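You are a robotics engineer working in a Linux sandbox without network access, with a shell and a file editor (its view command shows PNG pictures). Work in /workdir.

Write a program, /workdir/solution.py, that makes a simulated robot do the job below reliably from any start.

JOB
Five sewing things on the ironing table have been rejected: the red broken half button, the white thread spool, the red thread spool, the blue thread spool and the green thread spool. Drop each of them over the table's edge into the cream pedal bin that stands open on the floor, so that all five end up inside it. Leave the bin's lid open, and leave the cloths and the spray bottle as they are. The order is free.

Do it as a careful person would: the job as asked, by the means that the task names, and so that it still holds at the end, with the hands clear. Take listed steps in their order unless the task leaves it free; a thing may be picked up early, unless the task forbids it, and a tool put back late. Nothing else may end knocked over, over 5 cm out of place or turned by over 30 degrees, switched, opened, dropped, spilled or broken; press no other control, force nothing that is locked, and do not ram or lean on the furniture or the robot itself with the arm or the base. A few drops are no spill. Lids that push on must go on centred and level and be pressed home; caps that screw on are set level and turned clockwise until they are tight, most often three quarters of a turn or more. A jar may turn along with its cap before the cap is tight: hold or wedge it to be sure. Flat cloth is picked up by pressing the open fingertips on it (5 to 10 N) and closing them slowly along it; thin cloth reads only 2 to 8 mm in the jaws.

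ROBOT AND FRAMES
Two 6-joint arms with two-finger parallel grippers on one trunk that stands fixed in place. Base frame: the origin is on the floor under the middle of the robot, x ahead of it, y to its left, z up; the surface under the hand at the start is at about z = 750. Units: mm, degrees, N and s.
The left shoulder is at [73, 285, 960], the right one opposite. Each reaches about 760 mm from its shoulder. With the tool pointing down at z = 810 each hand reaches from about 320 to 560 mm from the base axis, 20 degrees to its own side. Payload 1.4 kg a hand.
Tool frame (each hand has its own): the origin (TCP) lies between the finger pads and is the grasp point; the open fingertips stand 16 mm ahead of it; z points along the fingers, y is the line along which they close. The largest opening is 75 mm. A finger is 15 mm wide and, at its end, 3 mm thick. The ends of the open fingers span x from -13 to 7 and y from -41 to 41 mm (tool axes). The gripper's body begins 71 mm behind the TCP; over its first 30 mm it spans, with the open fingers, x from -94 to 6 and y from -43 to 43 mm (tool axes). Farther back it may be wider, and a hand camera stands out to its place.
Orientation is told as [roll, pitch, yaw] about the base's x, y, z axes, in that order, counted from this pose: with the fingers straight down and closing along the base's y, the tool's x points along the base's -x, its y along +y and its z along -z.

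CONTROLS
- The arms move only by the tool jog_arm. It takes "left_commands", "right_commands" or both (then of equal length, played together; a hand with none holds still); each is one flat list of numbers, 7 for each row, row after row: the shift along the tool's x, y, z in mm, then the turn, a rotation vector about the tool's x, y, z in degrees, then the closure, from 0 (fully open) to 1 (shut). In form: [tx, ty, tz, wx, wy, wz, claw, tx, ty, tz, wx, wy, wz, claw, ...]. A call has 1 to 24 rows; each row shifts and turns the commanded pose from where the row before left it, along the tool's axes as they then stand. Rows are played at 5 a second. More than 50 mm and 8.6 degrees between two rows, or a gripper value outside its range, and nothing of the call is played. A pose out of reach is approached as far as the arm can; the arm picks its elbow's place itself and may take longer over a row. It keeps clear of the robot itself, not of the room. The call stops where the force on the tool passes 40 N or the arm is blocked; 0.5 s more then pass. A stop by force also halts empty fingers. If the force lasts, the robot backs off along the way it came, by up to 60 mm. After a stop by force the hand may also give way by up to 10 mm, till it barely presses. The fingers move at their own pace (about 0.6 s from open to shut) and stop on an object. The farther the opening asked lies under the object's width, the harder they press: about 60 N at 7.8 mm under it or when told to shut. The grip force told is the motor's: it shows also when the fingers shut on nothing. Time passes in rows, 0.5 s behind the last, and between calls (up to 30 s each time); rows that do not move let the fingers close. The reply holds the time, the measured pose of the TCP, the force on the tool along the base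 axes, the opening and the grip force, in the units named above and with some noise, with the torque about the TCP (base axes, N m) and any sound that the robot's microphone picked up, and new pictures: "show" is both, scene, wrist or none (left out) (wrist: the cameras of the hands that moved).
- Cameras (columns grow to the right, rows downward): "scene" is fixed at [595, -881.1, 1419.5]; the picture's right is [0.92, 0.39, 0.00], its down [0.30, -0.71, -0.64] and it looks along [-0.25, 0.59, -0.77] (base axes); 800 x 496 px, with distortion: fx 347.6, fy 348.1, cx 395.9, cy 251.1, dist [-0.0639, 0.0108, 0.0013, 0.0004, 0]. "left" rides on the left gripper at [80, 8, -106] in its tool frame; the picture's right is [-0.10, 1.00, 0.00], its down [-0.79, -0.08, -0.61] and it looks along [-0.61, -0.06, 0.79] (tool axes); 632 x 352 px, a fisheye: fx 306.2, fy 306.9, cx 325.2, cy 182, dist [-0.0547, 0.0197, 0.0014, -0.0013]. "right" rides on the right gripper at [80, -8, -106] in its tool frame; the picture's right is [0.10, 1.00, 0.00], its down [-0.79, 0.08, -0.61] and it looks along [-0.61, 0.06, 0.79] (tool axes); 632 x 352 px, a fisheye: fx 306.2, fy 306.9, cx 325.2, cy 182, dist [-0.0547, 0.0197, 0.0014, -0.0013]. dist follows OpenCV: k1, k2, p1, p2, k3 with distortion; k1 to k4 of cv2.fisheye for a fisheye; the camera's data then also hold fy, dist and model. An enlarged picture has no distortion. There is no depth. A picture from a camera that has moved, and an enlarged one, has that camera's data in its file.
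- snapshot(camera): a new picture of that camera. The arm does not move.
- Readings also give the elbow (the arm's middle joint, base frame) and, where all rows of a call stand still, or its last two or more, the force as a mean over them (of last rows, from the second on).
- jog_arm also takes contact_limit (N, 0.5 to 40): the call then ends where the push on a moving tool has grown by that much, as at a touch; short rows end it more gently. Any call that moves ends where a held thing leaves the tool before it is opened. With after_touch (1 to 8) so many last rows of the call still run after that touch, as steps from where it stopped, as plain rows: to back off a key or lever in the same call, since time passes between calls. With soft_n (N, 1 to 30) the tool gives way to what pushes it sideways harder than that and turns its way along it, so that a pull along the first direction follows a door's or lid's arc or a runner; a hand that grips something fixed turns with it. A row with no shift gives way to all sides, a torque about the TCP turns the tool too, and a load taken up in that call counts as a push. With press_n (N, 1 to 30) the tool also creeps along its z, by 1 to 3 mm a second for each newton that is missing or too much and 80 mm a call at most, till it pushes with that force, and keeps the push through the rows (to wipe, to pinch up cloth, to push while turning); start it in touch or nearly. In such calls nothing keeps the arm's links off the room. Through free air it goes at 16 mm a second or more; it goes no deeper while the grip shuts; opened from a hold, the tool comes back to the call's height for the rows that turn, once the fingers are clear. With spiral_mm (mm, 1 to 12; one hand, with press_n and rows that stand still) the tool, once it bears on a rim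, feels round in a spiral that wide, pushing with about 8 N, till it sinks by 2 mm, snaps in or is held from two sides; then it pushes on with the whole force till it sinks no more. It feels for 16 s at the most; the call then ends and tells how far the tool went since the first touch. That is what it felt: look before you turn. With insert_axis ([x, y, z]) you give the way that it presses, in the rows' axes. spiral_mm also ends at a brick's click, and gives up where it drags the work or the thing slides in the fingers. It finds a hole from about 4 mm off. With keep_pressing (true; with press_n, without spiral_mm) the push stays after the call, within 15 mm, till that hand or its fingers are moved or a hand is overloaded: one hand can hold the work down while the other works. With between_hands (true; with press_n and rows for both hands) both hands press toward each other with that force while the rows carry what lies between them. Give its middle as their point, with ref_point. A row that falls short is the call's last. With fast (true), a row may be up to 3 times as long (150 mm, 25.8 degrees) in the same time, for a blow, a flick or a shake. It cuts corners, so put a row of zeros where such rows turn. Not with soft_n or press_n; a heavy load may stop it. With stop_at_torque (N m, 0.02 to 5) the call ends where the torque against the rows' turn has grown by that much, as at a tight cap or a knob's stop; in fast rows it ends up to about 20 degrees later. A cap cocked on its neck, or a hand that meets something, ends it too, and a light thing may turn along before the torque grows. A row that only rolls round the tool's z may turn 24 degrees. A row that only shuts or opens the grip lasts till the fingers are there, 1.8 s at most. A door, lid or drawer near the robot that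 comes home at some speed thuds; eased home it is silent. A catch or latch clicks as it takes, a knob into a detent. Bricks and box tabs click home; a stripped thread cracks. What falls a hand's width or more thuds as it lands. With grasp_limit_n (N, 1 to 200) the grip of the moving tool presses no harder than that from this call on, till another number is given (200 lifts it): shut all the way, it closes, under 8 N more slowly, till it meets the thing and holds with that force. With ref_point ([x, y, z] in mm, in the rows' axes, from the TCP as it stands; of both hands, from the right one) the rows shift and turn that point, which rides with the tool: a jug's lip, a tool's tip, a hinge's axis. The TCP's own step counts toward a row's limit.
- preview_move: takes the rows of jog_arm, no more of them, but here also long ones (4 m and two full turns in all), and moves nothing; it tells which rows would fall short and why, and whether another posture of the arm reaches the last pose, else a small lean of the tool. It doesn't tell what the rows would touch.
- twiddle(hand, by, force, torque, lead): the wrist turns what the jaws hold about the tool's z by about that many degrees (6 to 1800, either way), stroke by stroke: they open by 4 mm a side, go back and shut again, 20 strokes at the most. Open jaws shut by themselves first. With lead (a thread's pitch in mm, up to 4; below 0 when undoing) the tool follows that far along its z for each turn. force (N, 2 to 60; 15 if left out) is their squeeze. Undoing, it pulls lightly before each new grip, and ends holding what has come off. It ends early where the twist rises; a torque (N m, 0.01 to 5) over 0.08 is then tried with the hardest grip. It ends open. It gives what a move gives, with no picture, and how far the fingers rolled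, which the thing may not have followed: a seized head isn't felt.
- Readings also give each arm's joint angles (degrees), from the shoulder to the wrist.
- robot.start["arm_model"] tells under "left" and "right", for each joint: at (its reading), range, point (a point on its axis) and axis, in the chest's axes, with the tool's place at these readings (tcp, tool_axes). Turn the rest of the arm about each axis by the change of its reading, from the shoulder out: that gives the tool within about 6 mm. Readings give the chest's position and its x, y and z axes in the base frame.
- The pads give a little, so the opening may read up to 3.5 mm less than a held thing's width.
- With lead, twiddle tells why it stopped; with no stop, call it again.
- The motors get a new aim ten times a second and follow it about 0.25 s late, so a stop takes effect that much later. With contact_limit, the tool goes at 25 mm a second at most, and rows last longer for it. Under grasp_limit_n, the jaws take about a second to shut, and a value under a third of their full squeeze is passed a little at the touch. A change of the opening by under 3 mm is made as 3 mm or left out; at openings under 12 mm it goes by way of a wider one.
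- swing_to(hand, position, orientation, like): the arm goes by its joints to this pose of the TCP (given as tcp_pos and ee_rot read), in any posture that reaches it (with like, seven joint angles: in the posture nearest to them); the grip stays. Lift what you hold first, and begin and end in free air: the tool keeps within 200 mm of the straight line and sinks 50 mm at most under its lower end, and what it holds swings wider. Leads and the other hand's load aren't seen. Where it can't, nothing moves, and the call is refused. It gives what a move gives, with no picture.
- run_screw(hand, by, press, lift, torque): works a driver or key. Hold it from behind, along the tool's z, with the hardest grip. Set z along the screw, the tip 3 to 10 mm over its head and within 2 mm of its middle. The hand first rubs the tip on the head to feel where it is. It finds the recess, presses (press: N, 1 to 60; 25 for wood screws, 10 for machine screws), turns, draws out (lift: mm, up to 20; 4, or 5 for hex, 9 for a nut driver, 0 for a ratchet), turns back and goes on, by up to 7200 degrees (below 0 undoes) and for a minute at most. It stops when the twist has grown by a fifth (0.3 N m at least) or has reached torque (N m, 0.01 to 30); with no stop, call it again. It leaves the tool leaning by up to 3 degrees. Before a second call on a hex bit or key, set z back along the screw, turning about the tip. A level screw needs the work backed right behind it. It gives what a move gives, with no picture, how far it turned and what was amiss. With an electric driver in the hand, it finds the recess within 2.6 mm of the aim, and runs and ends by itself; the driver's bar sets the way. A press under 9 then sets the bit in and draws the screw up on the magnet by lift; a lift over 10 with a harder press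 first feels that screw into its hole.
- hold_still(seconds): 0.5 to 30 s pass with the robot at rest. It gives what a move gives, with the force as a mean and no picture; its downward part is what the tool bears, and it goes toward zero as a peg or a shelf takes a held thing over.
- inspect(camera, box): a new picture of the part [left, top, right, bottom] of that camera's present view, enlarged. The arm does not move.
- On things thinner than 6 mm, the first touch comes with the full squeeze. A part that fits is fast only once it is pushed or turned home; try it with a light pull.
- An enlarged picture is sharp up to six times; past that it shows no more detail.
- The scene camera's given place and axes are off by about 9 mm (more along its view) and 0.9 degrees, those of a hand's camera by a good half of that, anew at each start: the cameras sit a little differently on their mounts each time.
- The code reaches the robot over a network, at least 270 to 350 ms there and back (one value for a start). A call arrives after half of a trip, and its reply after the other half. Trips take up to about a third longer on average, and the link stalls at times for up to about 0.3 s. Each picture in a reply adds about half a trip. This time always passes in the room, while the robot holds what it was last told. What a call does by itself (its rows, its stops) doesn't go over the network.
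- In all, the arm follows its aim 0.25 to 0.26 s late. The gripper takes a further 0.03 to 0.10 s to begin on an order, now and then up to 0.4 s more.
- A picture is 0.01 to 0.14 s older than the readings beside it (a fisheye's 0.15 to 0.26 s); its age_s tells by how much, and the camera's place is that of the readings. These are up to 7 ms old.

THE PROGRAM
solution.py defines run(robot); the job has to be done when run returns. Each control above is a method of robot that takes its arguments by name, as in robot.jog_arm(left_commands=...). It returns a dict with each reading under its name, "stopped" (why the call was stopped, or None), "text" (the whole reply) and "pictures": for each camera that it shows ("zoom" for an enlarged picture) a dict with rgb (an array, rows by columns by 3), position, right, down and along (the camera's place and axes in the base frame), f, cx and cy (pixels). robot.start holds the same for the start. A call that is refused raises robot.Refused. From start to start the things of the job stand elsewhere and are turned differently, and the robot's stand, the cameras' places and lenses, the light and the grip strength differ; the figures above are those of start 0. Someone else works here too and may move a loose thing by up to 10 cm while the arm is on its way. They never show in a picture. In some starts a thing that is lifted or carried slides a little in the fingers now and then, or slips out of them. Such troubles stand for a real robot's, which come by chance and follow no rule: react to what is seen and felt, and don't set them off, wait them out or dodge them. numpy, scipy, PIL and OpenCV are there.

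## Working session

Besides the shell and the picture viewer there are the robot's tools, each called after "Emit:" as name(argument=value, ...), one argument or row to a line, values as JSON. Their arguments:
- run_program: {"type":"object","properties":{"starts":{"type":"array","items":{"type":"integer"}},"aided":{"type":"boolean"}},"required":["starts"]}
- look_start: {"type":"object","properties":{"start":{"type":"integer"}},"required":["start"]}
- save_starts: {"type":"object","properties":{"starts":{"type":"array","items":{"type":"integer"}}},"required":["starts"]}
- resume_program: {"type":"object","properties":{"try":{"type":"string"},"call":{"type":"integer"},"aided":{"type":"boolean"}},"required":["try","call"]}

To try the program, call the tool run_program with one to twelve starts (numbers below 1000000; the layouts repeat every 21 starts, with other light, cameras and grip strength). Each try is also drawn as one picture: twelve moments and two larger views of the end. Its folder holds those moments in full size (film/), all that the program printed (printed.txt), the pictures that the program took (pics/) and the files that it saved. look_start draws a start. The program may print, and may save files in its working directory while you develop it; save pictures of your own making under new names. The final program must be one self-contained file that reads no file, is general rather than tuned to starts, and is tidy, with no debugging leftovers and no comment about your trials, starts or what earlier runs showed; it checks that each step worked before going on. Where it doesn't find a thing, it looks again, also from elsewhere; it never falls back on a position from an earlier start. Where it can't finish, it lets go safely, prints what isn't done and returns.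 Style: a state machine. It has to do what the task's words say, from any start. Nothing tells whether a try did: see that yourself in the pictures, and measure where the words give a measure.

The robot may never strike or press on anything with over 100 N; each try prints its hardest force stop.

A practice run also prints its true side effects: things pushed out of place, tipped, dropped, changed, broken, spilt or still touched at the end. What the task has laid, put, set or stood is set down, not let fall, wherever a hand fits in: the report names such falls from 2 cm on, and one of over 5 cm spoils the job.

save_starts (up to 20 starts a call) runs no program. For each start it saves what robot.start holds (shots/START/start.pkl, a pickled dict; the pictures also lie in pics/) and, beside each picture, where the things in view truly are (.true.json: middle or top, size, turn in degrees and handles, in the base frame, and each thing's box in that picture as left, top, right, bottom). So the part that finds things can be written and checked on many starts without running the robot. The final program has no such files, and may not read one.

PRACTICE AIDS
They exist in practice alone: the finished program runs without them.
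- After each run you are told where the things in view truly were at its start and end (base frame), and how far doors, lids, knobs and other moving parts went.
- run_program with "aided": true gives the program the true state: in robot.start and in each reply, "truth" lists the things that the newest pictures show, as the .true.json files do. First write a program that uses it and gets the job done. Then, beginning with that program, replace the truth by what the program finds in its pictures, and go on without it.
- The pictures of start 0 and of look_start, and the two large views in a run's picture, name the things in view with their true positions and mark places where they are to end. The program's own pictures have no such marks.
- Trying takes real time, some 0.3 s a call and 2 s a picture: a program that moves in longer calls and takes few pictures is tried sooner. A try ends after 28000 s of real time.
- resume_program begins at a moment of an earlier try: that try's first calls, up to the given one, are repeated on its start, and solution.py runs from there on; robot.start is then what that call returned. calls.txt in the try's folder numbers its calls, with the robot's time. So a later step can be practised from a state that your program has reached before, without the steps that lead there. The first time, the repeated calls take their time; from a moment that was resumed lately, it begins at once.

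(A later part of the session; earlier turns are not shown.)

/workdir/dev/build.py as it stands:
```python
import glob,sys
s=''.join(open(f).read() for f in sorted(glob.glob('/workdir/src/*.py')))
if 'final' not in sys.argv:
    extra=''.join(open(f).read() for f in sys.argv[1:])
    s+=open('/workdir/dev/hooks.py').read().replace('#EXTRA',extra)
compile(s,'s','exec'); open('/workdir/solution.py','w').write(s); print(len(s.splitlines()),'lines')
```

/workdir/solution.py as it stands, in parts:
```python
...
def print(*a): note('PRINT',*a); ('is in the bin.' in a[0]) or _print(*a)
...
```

```bash
cd /workdir; cat src/60_job.py
```

```text
# ---------------------------------------------------------------- the job

SPOOL_NAMES = {colour: f"{colour} thread spool" for colour in ("white", "red", "blue", "green")}
BUTTON_NAME = "red half button"
BY_BOTTLE, OVER_THE_MOUTH = 220.0, BIN_RADIUS - 45
LOOKOUTS = [lookout(*angles) for angles in ((-45, -55), (-20, 15), (15, 15), (45, 50))]
MORE_LOOKOUTS = [lookout(*angles) for angles in ((30, 0), (10, 60), (-10, -35), (-35, -10), (-65, -40))]
TABLE_SPOTS = [np.r_[(SHOULDER + radius * heading(swing))[:2], TABLE_Z] for radius, swing in (
    (260, -15), (280, 15), (330, 50), (470, 60), (480, 35), (460, 10), (580, 20), (580, 50))]


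@dataclass
class Bin:
    """What is known of the bin: as seen from the pose `view_pose`, which is above it."""
    rim: np.ndarray
    view_pose: np.ndarray = None
    hinge: float = 0.0
    table: Post = None


@dataclass
class Try:
    """Where a thing was seen from above, and the yaw with which the hand then went for it."""
    place: np.ndarray
    yaw: float = None


class Job:
    """The state machine. Each state is a method that gives the next one, or None at the end."""

    MOST_SETBACKS, MOST_TRIES = 20, 5

    def __init__(self, robot):
        self.robot, self.hand = robot, Hand(robot, "right")
        self.to_do = [*SPOOL_NAMES.values(), BUTTON_NAME]
        self.bin = self.bottle_seen = None
        self.bottle, self.neighbours = None, []      # obstacles, as they lie relative to the target
        self.target = self.name = self.grasp = None  # the thing in work, and the pose that takes it
        self.holding = self.caught_edge = False
        self.tries = []                              # the tries at things that are still on the table
        self.way_out = []                            # the poses that lead back to free air
        self.setbacks = 0

    def run(self):
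        state = self.make_room
        while state:
            try:
                state = state()
            except (Setback, self.robot.Refused) as setback:
                print(f"{state.__name__}: {setback}")
                self.setbacks += 1
                state = self.recover if self.setbacks < self.MOST_SETBACKS + 3 else None
        print("Not in the bin: " + ", ".join(self.to_do) if self.to_do else "All five things are in the bin.")

    # States

    def make_room(self):
        """Take the left hand aside, and the right one up over all that stands on the table."""
        left = Hand(self.robot, "left")
        _, y, z = left.pose[:3]
        left.follow([[285, max(y, 150), z, 0, 0, 0], [290, max(y, 300), 990, 0, 0, 20], LEFT_PARK])
        self.hand.follow([shifted(self.hand.pose, max(1005 - self.hand.pose[2], 0) * UP)])
        return self.survey

    def survey(self):
        """Look round from above: learn where the camera sits, and find the bin and the bottle."""
        views = [self.look_from(pose) for pose in LOOKOUTS[::-1]]
        if not self.hand.mount.any():
            self.hand.mount = find_mount(views)
            views = [View(view.picture, view.pose, view.opening, self.hand.mount) for view in views]
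        rim = bottle = None
        darkness = share = 0.0
        for count, view in enumerate(chain(views, map(self.look_from, MORE_LOOKOUTS[::-1])), 1):
            rim, darkness = max((rim, darkness), find_rim(view), key=itemgetter(1))
            bottle, share = max((bottle, share), find_bottle(view), key=itemgetter(1))
            if count >= len(views) and darkness > 0.6 and share > 0.4:
                self.bin, self.bottle_seen = Bin(rim.place), bottle
                self.look_at_bottle()
                return self.inspect_bin
        raise Setback("the bin or the spray bottle is not to be seen")

    def inspect_bin(self):
        """From above the bin, find its rim, the side its lid stands on, and the table's edge beside it."""
        rim, votes, edges = self.bin.rim, 0, []
        self.bin.view_pose = None
        for turn in (-145, -90, -120, -60):
            pose = plan_bin_view(rim, bearing(self.bottle - rim) + turn, self.obstacles())
            view = self.look_from(pose)
            rim = self.sight_rim(view)
            votes = votes + hinge_votes(view, rim)
            edges.append(find_table_edge(view, rim, self.bottle))
            table, score = max(edges, key=itemgetter(1))
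            if len(edges) > 1 and score > 0.22:
                self.bin = Bin(rim, pose, HINGES[votes.argmax()], table)
                return self.lower if self.holding else self.search
        raise Setback("the table's edge is not to be seen")

    def search(self):
        """Find the next thing: a spool if there is one, else the button."""
        self.hand.opening = FULL_OPENING
        for for_button in sorted({name == BUTTON_NAME for name in self.to_do}):
            for view in self.views_of_table():
                spools = find_spools(view)
                things = [thing for thing in (self.find_buttons(view) if for_button else spools)
                          if len(self.tries_at(thing)) < self.MOST_TRIES]
                if things:
                    thing = max(things, key=lambda thing: level_distance(thing.place, self.bottle)
                                - 150 * len(self.tries_at(thing)))
                    self.target = thing.levelled()
                    self.neighbours = [spool for spool in spools if spool is not thing]
                    return self.approach
        return self.finish

    def approach(self):
        """Come closer in stages, with a new look and a new plan at each.

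        By the bottle, a large shift is only put down to the readings' error once a second look from
        above has shown that the thing was not moved.
        """
        avoid = [tried.yaw for tried in self.tries_at(self.target) if tried.yaw is not None]
        confirmed = self.tries_at(self.target, within=8)
        leeway = np.clip(level_distance(self.target.place, self.bottle) - BY_BOTTLE, 60 if confirmed else 30, 100)
        self.tries.append(Try(self.target.place))
        self.hand.opening, angles = GRIPS[self.target.shape].opening, None
        for back, most_shift in zip(HOVERS, (leeway, 20)):
            angles = plan_grasp(self.target, self.obstacles(), avoid, angles)
            hover = backed_off(grasp_poses(self.target, angles[None])[0], back)
            self.go_to(hover, self.obstacles() + self.target_posts())
            self.tries[-1].yaw = angles[2]
            self.resight(self.hand.look(), most_shift)
        self.grasp = grasp_poses(self.target, angles[None])[0]
        self.way_out = [backed_off(self.grasp, HOVERS[-1])]
        return self.straddle_button if self.target.shape is BUTTON else self.straddle_spool

    def straddle_spool(self):
        """Bring the open fingers round the spool, until the camera shows it right between them."""
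        for _ in range(4):
            self.hand.settle(self.grasp)
            self.measure()
            miss = (self.grasp - self.hand.pose)[:3] @ tool_axes(self.grasp)
            if np.abs(miss).max() < 4:
                return self.grip
        raise Setback(f"the fingers could not be lined up with the {self.name}")

    def straddle_button(self):
        """Set the open fingertips lightly on the table, until the camera shows the button between them.

        They come down closer together if one of them has caught on something, such as the table's edge.
        """
        hand = self.hand
        across_diameter = abs(heading(self.grasp[5] - self.target.turn)[0])
        hand.opening = 27 + across_diameter * (3.5 if self.caught_edge else 9)
        hand.come_down_by((self.grasp - hand.pose)[:3] + 12 * UP)
        free_lag = hand.pose[2] - hand.aim[2]
        self.measure()
        shift = (self.grasp - hand.pose)[:3] - FINGERTIP_PRESS * UP
        for _ in range(5):
            hand.come_down_by(shift)
            self.measure()
            press, miss = hand.pose[2] - hand.aim[2] - free_lag, (self.grasp - hand.pose)[:3]
            if press > FINGERTIP_PRESS / 2 and np.abs(heading(self.grasp[5] + np.array([0, 90])) @ miss).max() < 3:
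                return self.grip
            shift = np.r_[0.8 * miss[:2], press - FINGERTIP_PRESS]
        raise Setback(f"the fingers could not be lined up with the {self.name}")

    def grip(self):
        """Shut the fingers, gently at first, then lift, and check the hold at each step."""
        grip = GRIPS[self.target.shape]
        for force in (GENTLE_GRIP, grip.force):
            if self.hand.shut(force) < grip.narrowest:
                raise Setback(f"the fingers missed the {self.name}")
        if self.hand.width > grip.widest:
            self.caught_edge = self.target.shape is BUTTON
            raise Setback(f"the fingers caught more than the {self.name}")
        self.holding = True
        self.way_out = lift_poses(self.grasp)
        self.withdraw()
        self.check_hold()
        return self.carry

    def carry(self):
        """Take the thing over the bin, and see that the bin still stands where it stood."""
        rim = self.sight_rim(self.look_from(self.bin.view_pose))
        self.check_hold()
        moved = level_distance(rim, self.bin.rim) > 30
        self.bin.rim = rim
        return self.inspect_bin if moved else self.lower

    def lower(self):
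        """Go down between the table and the lid in stages, with a new look at the rim at each."""
        rim, angles = self.bin.rim, None
        for stage in range(len(SHAFT_HEIGHTS)):
            if stage:
                sighting = fit(self.hand.look(), RIM, rim, 30)
                rim = sighting.place if sighting.score > 0.2 else rim
            posts = bottle_posts(self.bottle_seen) + [self.bin.table, lid_post(rim, self.bin.hinge)]
            space = Space(posts, GRIPS[self.target.shape].opening, BIN_HEIGHT + 30)
            poses, faults = plan_shaft(rim, space, angles)
            if faults[stage] > 0:
                break
            path = self.plan_route(poses[stage], space)
            self.way_out = [*path[-2::-1], *self.way_out]
            self.hand.follow(path[1:])
            angles = poses[stage, 3:]
        if level_distance(self.hand.pose, rim) > OVER_THE_MOUTH:
            raise Setback("the hand is not over the bin's mouth")
        self.check_hold()
        return self.release

    def release(self):
        """Let the thing drop. If it isn't heard to land, shut the fingers again to see that they are empty."""
        self.hand.heard_thud = False
        self.hand.set_opening(GRIPS[self.target.shape].opening)
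        self.hand.wait(1.0)
        if not self.hand.heard_thud and self.hand.shut(GENTLE_GRIP) > 2:
            raise Setback(f"the {self.name} is still in the fingers")
        self.holding = False
        self.tick_off()
        self.withdraw()
        return self.search

    def recover(self):
        """After a setback: get back into free air, and go on from what the hand holds."""
        if self.holding and self.hand.shut(GRIPS[self.target.shape].force) < 2:
            self.holding = False
            if level_distance(self.hand.pose, self.bin.rim) < OVER_THE_MOUTH:
                self.tick_off()
        if self.target and not self.holding:
            self.hand.set_opening(GRIPS[self.target.shape].opening)
        self.withdraw()
        if self.setbacks >= self.MOST_SETBACKS:
            return self.put_back if self.holding else self.finish
        if self.bin is None or self.bin.view_pose is None:
            return self.survey
        return self.carry if self.holding else self.search

    def put_back(self):
        """Set the thing down where it was taken, as it can't be brought to the bin."""
        low, high = lift_poses(self.grasp)
        self.go_to(high, self.obstacles())
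        self.hand.follow([low, self.grasp], Hand.SLOW_PACE)
        self.hand.set_opening(GRIPS[self.target.shape].opening)
        self.holding, self.way_out = False, [high]
        self.withdraw()
        return self.finish

    def finish(self):
        """Leave the hand high up, clear of everything."""
        self.go_to(LOOKOUTS[0], self.obstacles())

    # Moving

    def obstacles(self):
        bottle = [] if self.bottle is None else bottle_posts(self.bottle)
        return bottle + [spool_post(spool) for spool in self.neighbours]

    def target_posts(self):
        return [] if self.target.shape is BUTTON else [spool_post(self.target)]

    def plan_route(self, goal, space):
        self.hand.catch_up()
        path = space.route(self.hand.aim, goal)
        if path is None:
            raise Setback("no clear way")
        return path

    def go_to(self, goal, posts):
        opening = self.hand.width if self.holding else self.hand.opening
        floor = TABLE_Z + (18 if self.holding else 30)
        self.hand.follow(self.plan_route(goal, Space(posts, opening, floor, self.holding))[1:])

    def withdraw(self):
        """Go back up the way out, from the height that the hand is at."""
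        if self.way_out:
            height = self.hand.pose[2]
            path = [pose for pose in self.way_out[:-1] if pose[2] > height] + self.way_out[-1:]
            self.hand.follow(path, Hand.PACE if height < TABLE_Z - 20 else Hand.SLOW_PACE)
            self.way_out = []

    # Looking

    def look_from(self, pose):
        self.go_to(pose, self.obstacles())
        return self.hand.look()

    def look_at_bottle(self):
        """A view with the bottle between the fingers; its place is taken anew from it."""
        swing = bearing(self.bottle_seen - SHOULDER)
        view = self.look_from(lookout(swing, swing))
        place, share = find_bottle(view)
        if share > 0.5:
            self.bottle_seen = place
        self.bottle, self.neighbours = self.bottle_seen, []
        return view

    def views_of_table(self):
        """Views from one place after another: first from high up, then from close by."""
        yield self.look_at_bottle()
        for pose in LOOKOUTS[2:] + MORE_LOOKOUTS[:-1] + LOOKOUTS[:1]:
            yield self.look_from(pose)
        for spot in TABLE_SPOTS:
            pose = plan_viewpoint(spot, self.obstacles())
            if pose is not None:
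                yield self.look_from(pose)

    def find_buttons(self, view, around=SHOULDER, reach=660):
        """The button's sighting in a list, which is empty if no likely spot turns out to be it."""
        for guess in button_guesses(view, around, reach):
            sighting = fit(self.hand.zoom(view, guess), BUTTON, guess, 6)
            if sighting.score > 0.5:
                return [sighting]
        return []

    def sight_rim(self, view):
        rim, darkness = find_rim(view)
        if darkness < 0.4 or rim.score < 0.2:
            self.bin.view_pose = None
            raise Setback("the bin's rim is not to be seen")
        return rim.place

    def resight(self, view, most_shift):
        """Find the target again. The readings' error differs from pose to pose, so all else shifts with it."""
        if self.target.shape is BUTTON:
            spools, self.name = find_spools(view), BUTTON_NAME
            found = self.find_buttons(view, self.target.place, most_shift + 10)
        else:
            spools = found = find_spools(view, [fit(view, self.target.shape, self.target.place, 18)])
        seen = min(found, key=lambda thing: level_distance(thing.place, self.target.place), default=None)
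        if seen is None or level_distance(seen.place, self.target.place) > most_shift:
            raise Setback("the thing is not where it was seen")
        shift = seen.place - self.target.place
        spools = [spool for spool in spools if level_distance(spool.place, seen.place) > 25]
        remembered = [replace(spool, place=spool.place + shift) for spool in self.neighbours]
        self.neighbours = spools + [old for old in remembered
                                    if all(level_distance(old.place, new.place) > 30 for new in spools)]
        if level_distance(self.target.place, self.bottle) < BY_BOTTLE:
            self.bottle = self.bottle + shift
        self.target = seen
        if seen.shape is not BUTTON:
            names = [SPOOL_NAMES[colour] for colour in thread_colours(view, seen)]
            self.name = next(name for name in names if name in self.to_do)

    def measure(self):
        """Take the target's place anew from close by, and the grasp with it."""
        view = self.hand.look()
        if self.target.shape is BUTTON:
            view = self.hand.zoom(view, self.target.place)
        sighting = fit(view, self.target.shape, self.target.place, 8)
        if sighting.score < 0.3:
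            raise Setback(f"the {self.name} is not between the fingers")
        self.target = sighting
        self.grasp = grasp_poses(sighting, self.grasp[None, 3:])[0]

    # Keeping count

    def check_hold(self):
        if self.hand.width < 2:
            raise Setback(f"the {self.name} has slipped out")

    def tries_at(self, thing, within=40):
        return [tried for tried in self.tries if level_distance(tried.place, thing.place) < within]

    def tick_off(self):
        print(f"The {self.name} is in the bin.")
        self.to_do.remove(self.name)
        self.tries = [tried for tried in self.tries if level_distance(tried.place, self.tries[-1].place) > 40]


def run(robot):
    Job(robot).run()
```

```bash
cd /workdir/dev; python build.py final; awk 'length>110 {print FILENAME": "FNR": "length}' ../solution.py; python -m pyflakes ../solution.py 2>&1 | head; python - <<'E'
import ast,re
s=open('/workdir/solution.py').read()
t=ast.parse(s)
names=set()
for n in ast.walk(t):
    if isinstance(n,(ast.FunctionDef,ast.ClassDef)): names.add(n.name)
    if isinstance(n,ast.Name) and isinstance(n.ctx,ast.Store): names.add(n.id)
    if isinstance(n,ast.Attribute) and isinstance(n.ctx,ast.Store): names.add(n.attr)
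    if isinstance(n,ast.alias): names.add(n.asname or n.name)
for n in sorted(names):
    c=len(re.findall(r'\b'+n+r'\b',s))
    if c<2: print('unused',n)
E
python build.py; cat ed.py; ls ../runs | tail -12
```

```text
1290 lines
../solution.py: 568: 111
../solution.py: 591: 114
../solution.py: 617: 111
../solution.py: 1042: 114
../solution.py: 1081: 115
../solution.py: 1131: 111
../solution.py: 1242: 111
python3.13: No module named pyflakes
1340 lines
import glob
def _find(a):
    F=[(p,open(p).read()) for p in sorted(glob.glob('/workdir/src/*.py'))]
    hits=[(p,s) for p,s in F if a in s]
    assert len(hits)==1 and hits[0][1].count(a)==1,(a,[(p,s.count(a)) for p,s in hits]); return hits[0]
def sub(f,*pairs):
    for a,b in zip(pairs[::2],pairs[1::2]):
        p,s=_find(a); open(p,'w').write(s.replace(a,b))
def between(f,a,b,new):
    p,s=_find(a); i=s.index(a); j=s.index(b,i+1) if b else len(s); open(p,'w').write(s[:i]+new+s[j:])
010_start7
011_start12
011_start6
011_start8
012_start12
012_start13
012_start17
012_start7
013_start15
013_start33
013_start38
013_start6
```

Emit:
run_program(
  starts=[16,20,50,43,45,46],
)

```text
start 16: the program ran to its end; ended at 352 s after 157 calls; force stops 0; side effects: none; picture: runs/014_start16/film.png
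truly, at the start (base frame, mm): thread spool middle [409.0, -155.0, 771.0], turned 77.0 degrees; pedal bin middle [270.0, -569.0, 172.0], turned -90.0 degrees; thread spool middle [485.0, -172.0, 771.0], turned 127.0 degrees; thread spool middle [531.0, -35.0, 771.0], turned -165.0 degrees; thread spool middle [366.0, -219.0, 771.0], turned -48.0 degrees; broken half button middle [314.0, -144.0, 752.0], turned 18.0 degrees; water spray bottle trigger middle [446.0, -396.0, 930.0], turned to -0.0 degrees (shut 0.0, open 20.0); water spray bottle middle [424.0, -375.0, 862.0], turned 135.0 degrees; yellow duster middle [505.0, -293.0, 753.0], its own corners [[509.0, -192.0, 753.0], [409.0, -287.0, 754.0], [501.0, -389.0, 753.0], [600.0, -294.0, 755.0]], 100% lying open; blue tray cloth middle [596.0, -403.0, 752.0], its own corners [[615.0, -288.0, 751.0], [606.0, -297.0, 752.0], [613.0, -297.0, 753.0], [619.0, -301.0, 753.0]], 26% lying open
truly, at the end (base frame, mm): thread spool middle [338.0, -587.0, 38.0], turned 100.0 degrees; pedal bin middle [270.0, -569.0, 172.0], turned -90.0 degrees; thread spool middle [338.0, -514.0, 38.0], turned -65.0 degrees; thread spool middle [259.0, -485.0, 38.0], turned -20.0 degrees; thread spool middle [355.0, -542.0, 38.0], turned 115.0 degrees; broken half button middle [253.0, -564.0, 26.0], turned 174.0 degrees; water spray bottle trigger middle [446.0, -396.0, 930.0], turned to -0.0 degrees (shut 0.0, open 20.0); water spray bottle middle [424.0, -375.0, 862.0], turned 135.0 degrees; yellow duster middle [505.0, -293.0, 753.0], its own corners [[509.0, -192.0, 753.0], [409.0, -287.0, 754.0], [501.0, -389.0, 753.0], [600.0, -294.0, 755.0]], 100% lying open
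truly, parts that move: water spray bottle trigger turns from 0 (shut) to 20 (open) degrees: -0 at the start, -0 to -0 on the way, -0 at the end; pedal bin lid turns from 0 (shut) to 94 (open) degrees: 94 at the start, 94 to 94 on the way, 94 at the end; pedal turns from 0 (shut) to 6 (open) degrees: -0 at the start, -0 to -0 on the way, -0 at the end
All five things are in the bin.
t 352.0 calls 158

start 20: the program ran to its end; ended at 376 s after 165 calls; force stops 0; side effects: none; picture: runs/014_start20/film.png
truly, at the start (base frame, mm): thread spool middle [328.0, -226.0, 771.0], turned 87.0 degrees; pedal bin middle [281.0, -619.0, 172.0], turned 139.0 degrees; thread spool middle [346.0, -132.0, 771.0], turned -41.0 degrees; thread spool middle [465.0, -64.0, 771.0], turned -52.0 degrees; thread spool middle [269.0, -141.0, 771.0], turned -75.0 degrees; broken half button middle [414.0, -181.0, 752.0], turned -156.0 degrees; water spray bottle trigger middle [411.0, -432.0, 930.0], turned to -0.0 degrees (shut 0.0, open 20.0); water spray bottle middle [389.0, -410.0, 862.0], turned 135.0 degrees; yellow duster middle [470.0, -328.0, 753.0], its own corners [[473.0, -227.0, 753.0], [374.0, -322.0, 754.0], [465.0, -425.0, 753.0], [565.0, -330.0, 755.0]], 100% lying open; blue tray cloth middle [560.0, -438.0, 752.0], its own corners [[579.0, -324.0, 751.0], [571.0, -332.0, 752.0], [578.0, -333.0, 753.0], [583.0, -337.0, 753.0]], 26% lying open
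truly, at the end (base frame, mm): thread spool middle [321.0, -627.0, 38.0], turned 12.0 degrees; pedal bin middle [281.0, -619.0, 172.0], turned 139.0 degrees; thread spool middle [343.0, -684.0, 38.0], turned -170.0 degrees; thread spool middle [267.0, -548.0, 38.0], turned -160.0 degrees; thread spool middle [309.0, -673.0, 45.0], turned -179.0 degrees; broken half button middle [278.0, -602.0, 26.0], turned -146.0 degrees; water spray bottle trigger middle [411.0, -432.0, 930.0], turned to -0.0 degrees (shut 0.0, open 20.0); water spray bottle middle [389.0, -410.0, 862.0], turned 135.0 degrees; yellow duster middle [470.0, -328.0, 753.0], its own corners [[473.0, -227.0, 753.0], [374.0, -322.0, 754.0], [465.0, -425.0, 753.0], [565.0, -330.0, 755.0]], 100% lying open; blue tray cloth middle [560.0, -438.0, 752.0], its own corners [[579.0, -324.0, 751.0], [571.0, -332.0, 752.0], [578.0, -333.0, 753.0], [583.0, -337.0, 753.0]], 26% lying open
truly, parts that move: water spray bottle trigger turns from 0 (shut) to 20 (open) degrees: -0 at the start, -0 to -0 on the way, -0 at the end; pedal bin lid turns from 0 (shut) to 94 (open) degrees: 94 at the start, 94 to 94 on the way, 94 at the end; pedal turns from 0 (shut) to 6 (open) degrees: -0 at the start, -0 to -0 on the way, -0 at the end
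straddle_button: the red half button is not between the fingers
All five things are in the bin.
t 375.5 calls 166

start 50: the program ran to its end; ended at 341 s after 146 calls; force stops 0; side effects: none; picture: runs/014_start50/film.png
truly, at the start (base frame, mm): thread spool middle [346.0, -232.0, 771.0], turned -24.0 degrees; pedal bin middle [296.0, -607.0, 172.0], turned 35.0 degrees; thread spool middle [514.0, -118.0, 771.0], turned 90.0 degrees; thread spool middle [228.0, -206.0, 771.0], turned -41.0 degrees; thread spool middle [293.0, -194.0, 771.0], turned 137.0 degrees; broken half button middle [396.0, -151.0, 752.0], turned -93.0 degrees; water spray bottle middle [389.0, -410.0, 862.0], turned 135.0 degrees; water spray bottle trigger middle [411.0, -432.0, 930.0], turned to -0.0 degrees (shut 0.0, open 20.0); yellow duster middle [470.0, -328.0, 753.0], its own corners [[473.0, -227.0, 753.0], [374.0, -322.0, 754.0], [465.0, -425.0, 753.0], [565.0, -330.0, 755.0]], 100% lying open; blue tray cloth middle [560.0, -438.0, 752.0], its own corners [[579.0, -324.0, 751.0], [571.0, -332.0, 752.0], [578.0, -333.0, 753.0], [583.0, -337.0, 753.0]], 26% lying open
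truly, at the end (base frame, mm): thread spool middle [329.0, -631.0, 38.0], turned 120.0 degrees; pedal bin middle [296.0, -607.0, 172.0], turned 35.0 degrees; thread spool middle [356.0, -643.0, 45.0], turned 86.0 degrees; thread spool middle [376.0, -575.0, 38.0], turned -59.0 degrees; thread spool middle [386.0, -618.0, 38.0], turned 87.0 degrees; broken half button middle [286.0, -611.0, 26.0], turned -79.0 degrees; water spray bottle trigger middle [411.0, -432.0, 930.0], turned to -0.0 degrees (shut 0.0, open 20.0); water spray bottle middle [389.0, -410.0, 862.0], turned 135.0 degrees; yellow duster middle [470.0, -328.0, 753.0], its own corners [[473.0, -227.0, 753.0], [374.0, -322.0, 754.0], [465.0, -425.0, 753.0], [565.0, -330.0, 755.0]], 100% lying open; blue tray cloth middle [560.0, -438.0, 752.0], its own corners [[579.0, -324.0, 751.0], [571.0, -332.0, 752.0], [578.0, -333.0, 753.0], [583.0, -337.0, 753.0]], 26% lying open
truly, parts that move: water spray bottle trigger turns from 0 (shut) to 20 (open) degrees: -0 at the start, -0 to -0 on the way, -0 at the end; pedal bin lid turns from 0 (shut) to 94 (open) degrees: 94 at the start, 94 to 94 on the way, 94 at the end; pedal turns from 0 (shut) to 6 (open) degrees: -0 at the start, -0 to -0 on the way, -0 at the end
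All five things are in the bin.
t 341.1 calls 147

start 43: the program ran to its end; ended at 358 s after 154 calls; force stops 0; side effects: none; picture: runs/014_start43/film.png
truly, at the start (base frame, mm): thread spool middle [381.0, -296.0, 771.0], turned 2.0 degrees; pedal bin middle [230.0, -646.0, 172.0], turned -128.0 degrees; thread spool middle [600.0, -47.0, 771.0], turned -7.0 degrees; thread spool middle [488.0, -113.0, 771.0], turned 53.0 degrees; thread spool middle [356.0, -96.0, 771.0], turned 70.0 degrees; broken half button middle [436.0, -160.0, 752.0], turned -48.0 degrees; water spray bottle trigger middle [446.0, -467.0, 930.0], turned to -0.0 degrees (shut 0.0, open 20.0); water spray bottle middle [424.0, -445.0, 862.0], turned 135.0 degrees; yellow duster middle [505.0, -363.0, 753.0], its own corners [[509.0, -263.0, 753.0], [409.0, -357.0, 754.0], [501.0, -460.0, 753.0], [600.0, -365.0, 755.0]], 100% lying open; blue tray cloth middle [596.0, -473.0, 752.0], its own corners [[615.0, -359.0, 751.0], [606.0, -368.0, 752.0], [613.0, -368.0, 753.0], [619.0, -372.0, 753.0]], 26% lying open
truly, at the end (base frame, mm): thread spool middle [163.0, -696.0, 38.0], turned -2.0 degrees; pedal bin middle [230.0, -646.0, 172.0], turned -128.0 degrees; thread spool middle [292.0, -590.0, 38.0], turned -61.0 degrees; thread spool middle [202.0, -646.0, 38.0], turned 102.0 degrees; thread spool middle [205.0, -712.0, 45.0], turned 108.0 degrees; broken half button middle [276.0, -629.0, 26.0], turned -171.0 degrees; water spray bottle trigger middle [446.0, -467.0, 930.0], turned to -0.0 degrees (shut 0.0, open 20.0); water spray bottle middle [424.0, -445.0, 862.0], turned 135.0 degrees; yellow duster middle [505.0, -363.0, 753.0],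 its own corners [[509.0, -263.0, 753.0], [409.0, -357.0, 754.0], [501.0, -460.0, 753.0], [600.0, -365.0, 755.0]], 100% lying open
truly, parts that move: water spray bottle trigger turns from 0 (shut) to 20 (open) degrees: -0 at the start, -0 to -0 on the way, -0 at the end; pedal bin lid turns from 0 (shut) to 94 (open) degrees: 94 at the start, 94 to 94 on the way, 94 at the end; pedal turns from 0 (shut) to 6 (open) degrees: -0 at the start, -0 to -0 on the way, -0 at the end
All five things are in the bin.
t 357.7 calls 155

start 45: the program ran to its end; ended at 356 s after 155 calls; force stops 0; side effects: none; picture: runs/014_start45/film.png
truly, at the start (base frame, mm): thread spool middle [245.0, -110.0, 771.0], turned -55.0 degrees; pedal bin middle [296.0, -477.0, 172.0], turned -81.0 degrees; thread spool middle [467.0, -114.0, 771.0], turned 95.0 degrees; thread spool middle [311.0, -71.0, 771.0], turned 28.0 degrees; thread spool middle [317.0, -197.0, 771.0], turned -73.0 degrees; broken half button middle [282.0, -16.0, 752.0], turned -79.0 degrees; water spray bottle trigger middle [411.0, -361.0, 930.0], turned to -0.0 degrees (shut 0.0, open 20.0); water spray bottle middle [389.0, -339.0, 862.0], turned 135.0 degrees; yellow duster middle [470.0, -257.0, 753.0], its own corners [[473.0, -157.0, 753.0], [374.0, -251.0, 754.0], [465.0, -354.0, 753.0], [565.0, -259.0, 755.0]], 100% lying open; blue tray cloth middle [560.0, -367.0, 752.0], its own corners [[579.0, -253.0, 751.0], [571.0, -262.0, 752.0], [578.0, -262.0, 753.0], [583.0, -266.0, 753.0]], 26% lying open; handkerchief middle [672.0, -142.0, 751.0], its own corners [[676.0, 38.0, 751.0], [502.0, -123.0, 752.0], [664.0, -305.0, 752.0], [838.0, -143.0, 751.0]], 100% lying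 open
truly, at the end (base frame, mm): thread spool middle [337.0, -553.0, 45.0], turned -115.0 degrees; pedal bin middle [296.0, -477.0, 172.0], turned -81.0 degrees; thread spool middle [315.0, -400.0, 38.0], turned -36.0 degrees; thread spool middle [372.0, -426.0, 38.0], turned -55.0 degrees; thread spool middle [376.0, -453.0, 38.0], turned -61.0 degrees; broken half button middle [283.0, -493.0, 26.0], turned -166.0 degrees; water spray bottle trigger middle [411.0, -361.0, 930.0], turned to -0.0 degrees (shut 0.0, open 20.0); water spray bottle middle [389.0, -339.0, 862.0], turned 135.0 degrees; yellow duster middle [470.0, -257.0, 753.0], its own corners [[473.0, -157.0, 753.0], [374.0, -251.0, 754.0], [465.0, -354.0, 753.0], [565.0, -259.0, 755.0]], 100% lying open; blue tray cloth middle [560.0, -367.0, 752.0], its own corners [[579.0, -253.0, 751.0], [571.0, -262.0, 752.0], [578.0, -262.0, 753.0], [583.0, -266.0, 753.0]], 26% lying open
truly, parts that move: water spray bottle trigger turns from 0 (shut) to 20 (open) degrees: -0 at the start, -0 to -0 on the way, -0 at the end; pedal bin lid turns from 0 (shut) to 94 (open) degrees: 94 at the start, 94 to 94 on the way, 94 at the end; pedal turns from 0 (shut) to 6 (open) degrees: -0 at the start, -0 to -0 on the way, -0 at the end
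approach: the thing is not where it was seen
All five things are in the bin.
t 356.1 calls 156

start 46: the program ran to its end; ended at 323 s after 147 calls; force stops 0; side effects: none; picture: runs/014_start46/film.png
truly, at the start (base frame, mm): thread spool middle [449.0, -289.0, 771.0], turned -48.0 degrees; pedal bin middle [368.0, -523.0, 172.0], turned -140.0 degrees; thread spool middle [421.0, -240.0, 771.0], turned 58.0 degrees; thread spool middle [397.0, -126.0, 771.0], turned -10.0 degrees; thread spool middle [504.0, -162.0, 771.0], turned 179.0 degrees; broken half button middle [495.0, -109.0, 752.0], turned -40.0 degrees; water spray bottle trigger middle [481.0, -432.0, 930.0], turned to -0.0 degrees (shut 0.0, open 20.0); water spray bottle middle [460.0, -410.0, 862.0], turned 135.0 degrees; yellow duster middle [541.0, -328.0, 753.0], its own corners [[544.0, -227.0, 753.0], [445.0, -322.0, 754.0], [536.0, -425.0, 753.0], [636.0, -330.0, 755.0]], 100% lying open
truly, at the end (base frame, mm): thread spool middle [281.0, -503.0, 38.0], turned -120.0 degrees; pedal bin middle [368.0, -523.0, 172.0], turned -140.0 degrees; thread spool middle [304.0, -463.0, 38.0], turned 7.0 degrees; thread spool middle [452.0, -556.0, 38.0], turned -158.0 degrees; thread spool middle [439.0, -594.0, 45.0], turned 146.0 degrees; broken half button middle [361.0, -533.0, 26.0], turned -132.0 degrees; water spray bottle trigger middle [481.0, -432.0, 930.0], turned to -0.0 degrees (shut 0.0, open 20.0); water spray bottle middle [460.0, -410.0, 862.0], turned 135.0 degrees; yellow duster middle [541.0, -328.0, 753.0], its own corners [[544.0, -227.0, 753.0], [445.0, -322.0, 754.0], [536.0, -425.0, 753.0], [636.0, -330.0, 755.0]], 100% lying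 open
truly, parts that move: water spray bottle trigger turns from 0 (shut) to 20 (open) degrees: -0 at the start, -0 to -0 on the way, -0 at the end; pedal bin lid turns from 0 (shut) to 94 (open) degrees: 94 at the start, 94 to 94 on the way, 94 at the end; pedal turns from 0 (shut) to 6 (open) degrees: -0 at the start, -0 to -0 on the way, -0 at the end
All five things are in the bin.
t 322.9 calls 148
```

View /workdir/runs/014_start20/film.png

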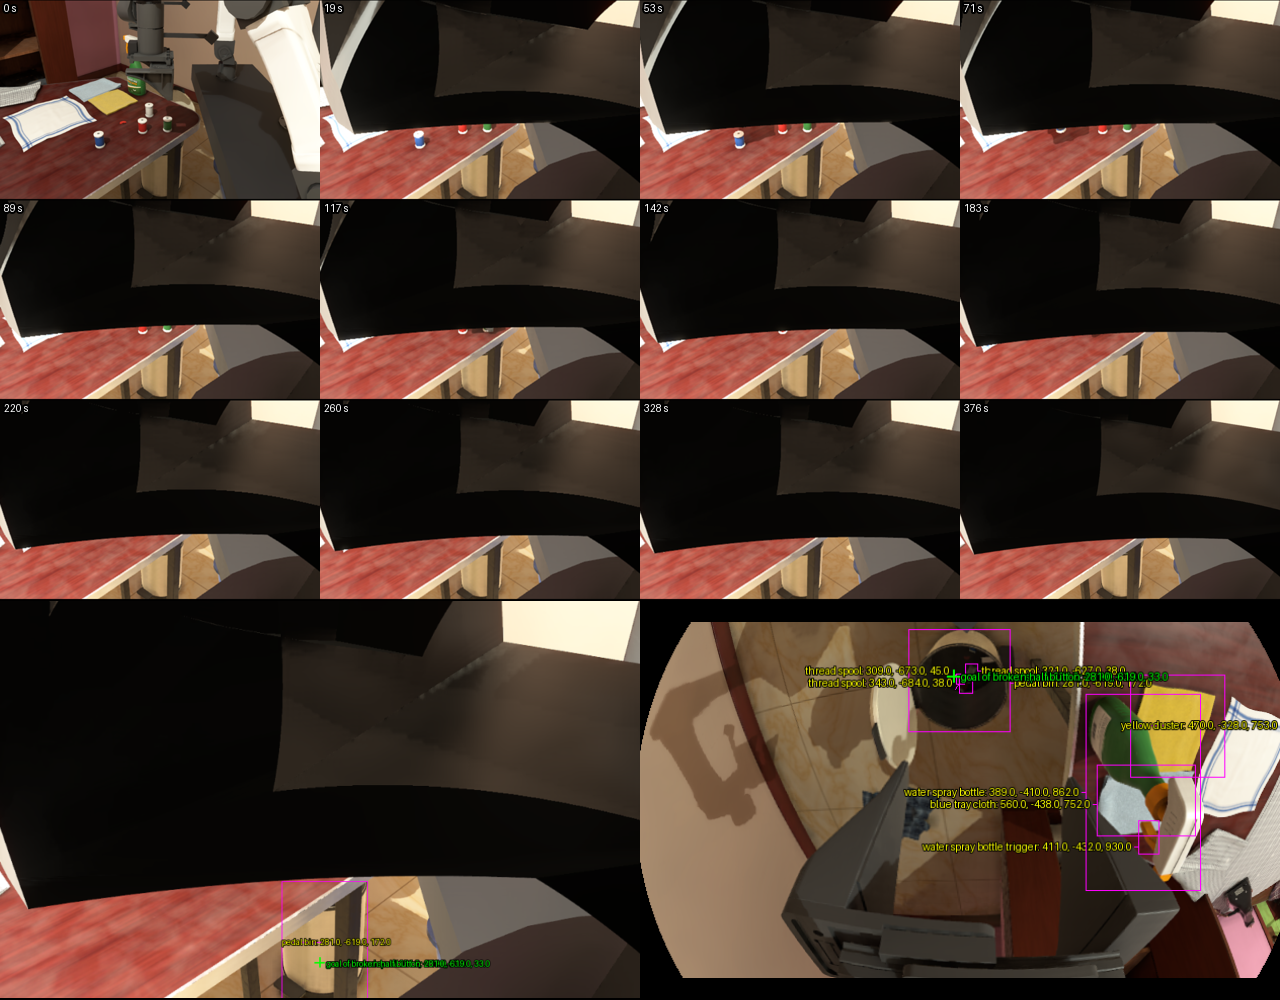

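```bash
cd /workdir; grep -n -B22 -A22 'PRINT straddle_button' runs/014_start20/log.txt | cut -c1-170; echo ======; grep -n -B12 -A10 'PRINT approach' runs/014_start45/log.txt | cut -c1-200
```

```text
248-  > fit button_outline [ 402.  -166.5  753. ] -> b[ 403.8 -158.8  748.4] t295 s0.58
249-STATE approach
250-  > plan_grasp [ -0.    0.  -65.2]
251-   #121 t=286.4 [ 402.  -159.8  896.9    0.1   -0.1  -64.4] F [-4.1, -0.5, -0.5] w 35.7  
252-   #122 snapshot
253-  > find_spools []
254-  > button_guesses [[ 408.  -181.5  753. ] [ 433.5 -133.5  753. ]]
255-   #123 inspect
256-  > fit button_outline [ 408.  -181.5  753. ] -> b[ 406.7 -177.4  751.6] t295 s0.74
257-  > plan_grasp [ -0.    0.  -65.3]
258-   #124 t=291.7 [ 409.2 -175.5  830.3    0.7   -0.4  -65.4] F [0.8, 0.3, 1.8] w 35.7  
259-   #125 snapshot
260-  > find_spools []
261-  > button_guesses [[ 409.5 -181.5  753. ] [ 379.5 -189.   753. ]]
262-   #126 inspect
263-  > fit button_outline [ 409.5 -181.5  753. ] -> b[ 409.1 -177.5  751.6] t295 s0.74
264-STATE straddle_button
265-   #127 t=297.3 [ 408.4 -181.5  808.4    0.6   -0.3  -65.3] F [-3.8, -1.0, 1.0] w 35.7  
266-   #128 t=299.9 [ 410.2 -180.5  774.7    0.7   -0.3  -65.2] F [0.3, -0.9, 2.2] w 35.7  
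267-   #129 snapshot
268-   #130 inspect
269-  > fit button_outline [ 409.1 -177.5  751.6] -> b[ 416.8 -182.6  750. ] t57 s0.13
270:PRINT straddle_button: the red half button is not between the fingers
271-STATE recover
272-   #131 t=302.3 [ 410.1 -180.5  774.6    0.6   -0.3  -65.2] F [0.4, -0.3, 2.3] w 35.7  
273-   #132 t=304.4 [ 407.6 -179.8  818.2   -0.8    0.   -65.1] F [-0.4, -1.0, -2.9] w 35.7  
274-STATE search
275-   #133 t=310.5 [ 260.9 -359.5 1015.1    0.1   -0.4  -17.1] F [-1.4, 1.4, -1.6] w 74.7  
276-   #134 snapshot
277-  > find_bottle [ 369. -393.  908.] 0.61
278-  > find_spools []
279-  > button_guesses [[ 313.5 -210.   753. ] [ 499.5 -519.   753. ] [ 379.5 -346.5  753. ] [ 655.5  -31.5  753. ]]
280-   #135 inspect
281-  > fit button_outline [ 313.5 -210.   753. ] -> b[ 314.7 -202.9  746.9] t295 s0.61
282-STATE approach
283-  > plan_grasp [ -0.    0.  -65.3]
284-   #136 t=319.3 [ 312.  -203.4  897.    -0.4   -0.2  -64.7] F [-3.2, -0.3, -0.1] w 36.0  
285-   #137 snapshot
286-  > find_spools []
287-  > button_guesses [[ 316.5 -222.   753. ] [ 354.  -205.5  753. ] [ 348.  -181.5  753. ]]
288-   #138 inspect
289-  > fit button_outline [ 316.5 -222.   753. ] -> b[ 315.7 -218.8  751.3] t296 s0.76
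290-  > plan_grasp [  0.   0. -64.]
291-   #139 t=324.6 [ 318.2 -217.8  828.7    0.4   -0.3  -64.3] F [-2.3, 0.6, 1.4] w 36.0  
292-   #140 snapshot
======
94-  > find_spools ['s[ 311.6 -205.6  789. ] t1 s0.52', 's[ 459.3 -121.2  784.4] t2 s0.49', 's[ 239.4 -113.6  777.6] t-1 s0.43']
95-STATE approach
96-  > plan_grasp [ 0.1  0.4 46.1]
97-   #43 t=103.6 [ 238.4 -115.8  908.8    0.3    0.6   45.5] F [1.0, 0.0, 0.2] w 56.1  
98-   #44 snapshot
99-  > fit standing_outline [ 239.4 -113.6  792. ] -> s[ 247.7 -111.2  794.4] t-0 s0.61
100-  > find_spools ['s[ 319.5 -196.2  799.7] t0 s0.64', 's[ 247.7 -111.2  794.4] t-0 s0.61']
101-  > plan_grasp [ 0.   0.3 45.5]
102-   #45 t=107.8 [ 248.4 -110.3  845.     0.2   -0.6   45.6] F [-1.0, 0.7, 1.3] w 56.1  
103-   #46 snapshot
104-  > fit standing_outline [ 247.7 -111.2  794.4] -> s[244.5 -99.5 812.9] t-0 s0.18
105-  > find_spools ['s[ 319.6 -196.8  796.9] t-2 s0.68', 's[ 236.3 -172.5  796.1] t0 s0.63']
106:PRINT approach: the thing is not where it was seen
107-STATE recover
108-   #47 t=111.4 [ 248.3 -110.5  844.9    0.2   -0.5   45.6] F [0.1, 1.0, 2.1] w 56.1  
109-STATE search
110-   #48 t=117.8 [ 267.6 -323.6 1013.6   -0.2   -0.2   -6.4] F [-4.1, 0.4, -2.6] w 75.0  
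111-   #49 snapshot
112-  > find_bottle [ 378. -339.  908.] 0.70
113-  > find_spools ['s[ 223.  -217.9  794.1] t-1 s0.58', 's[ 312.2 -206.5  789.8] t1 s0.53', 's[ 461.4 -121.7  784.3] t1 s0.50']
114-STATE approach
115-  > plan_grasp [ 0.  -2.  23.9]
116-   #50 t=127.1 [ 458.6 -127.   913.    -0.3   -2.4   23.5] F [-4.7, -2.9, -1.2] w 56.1  
```

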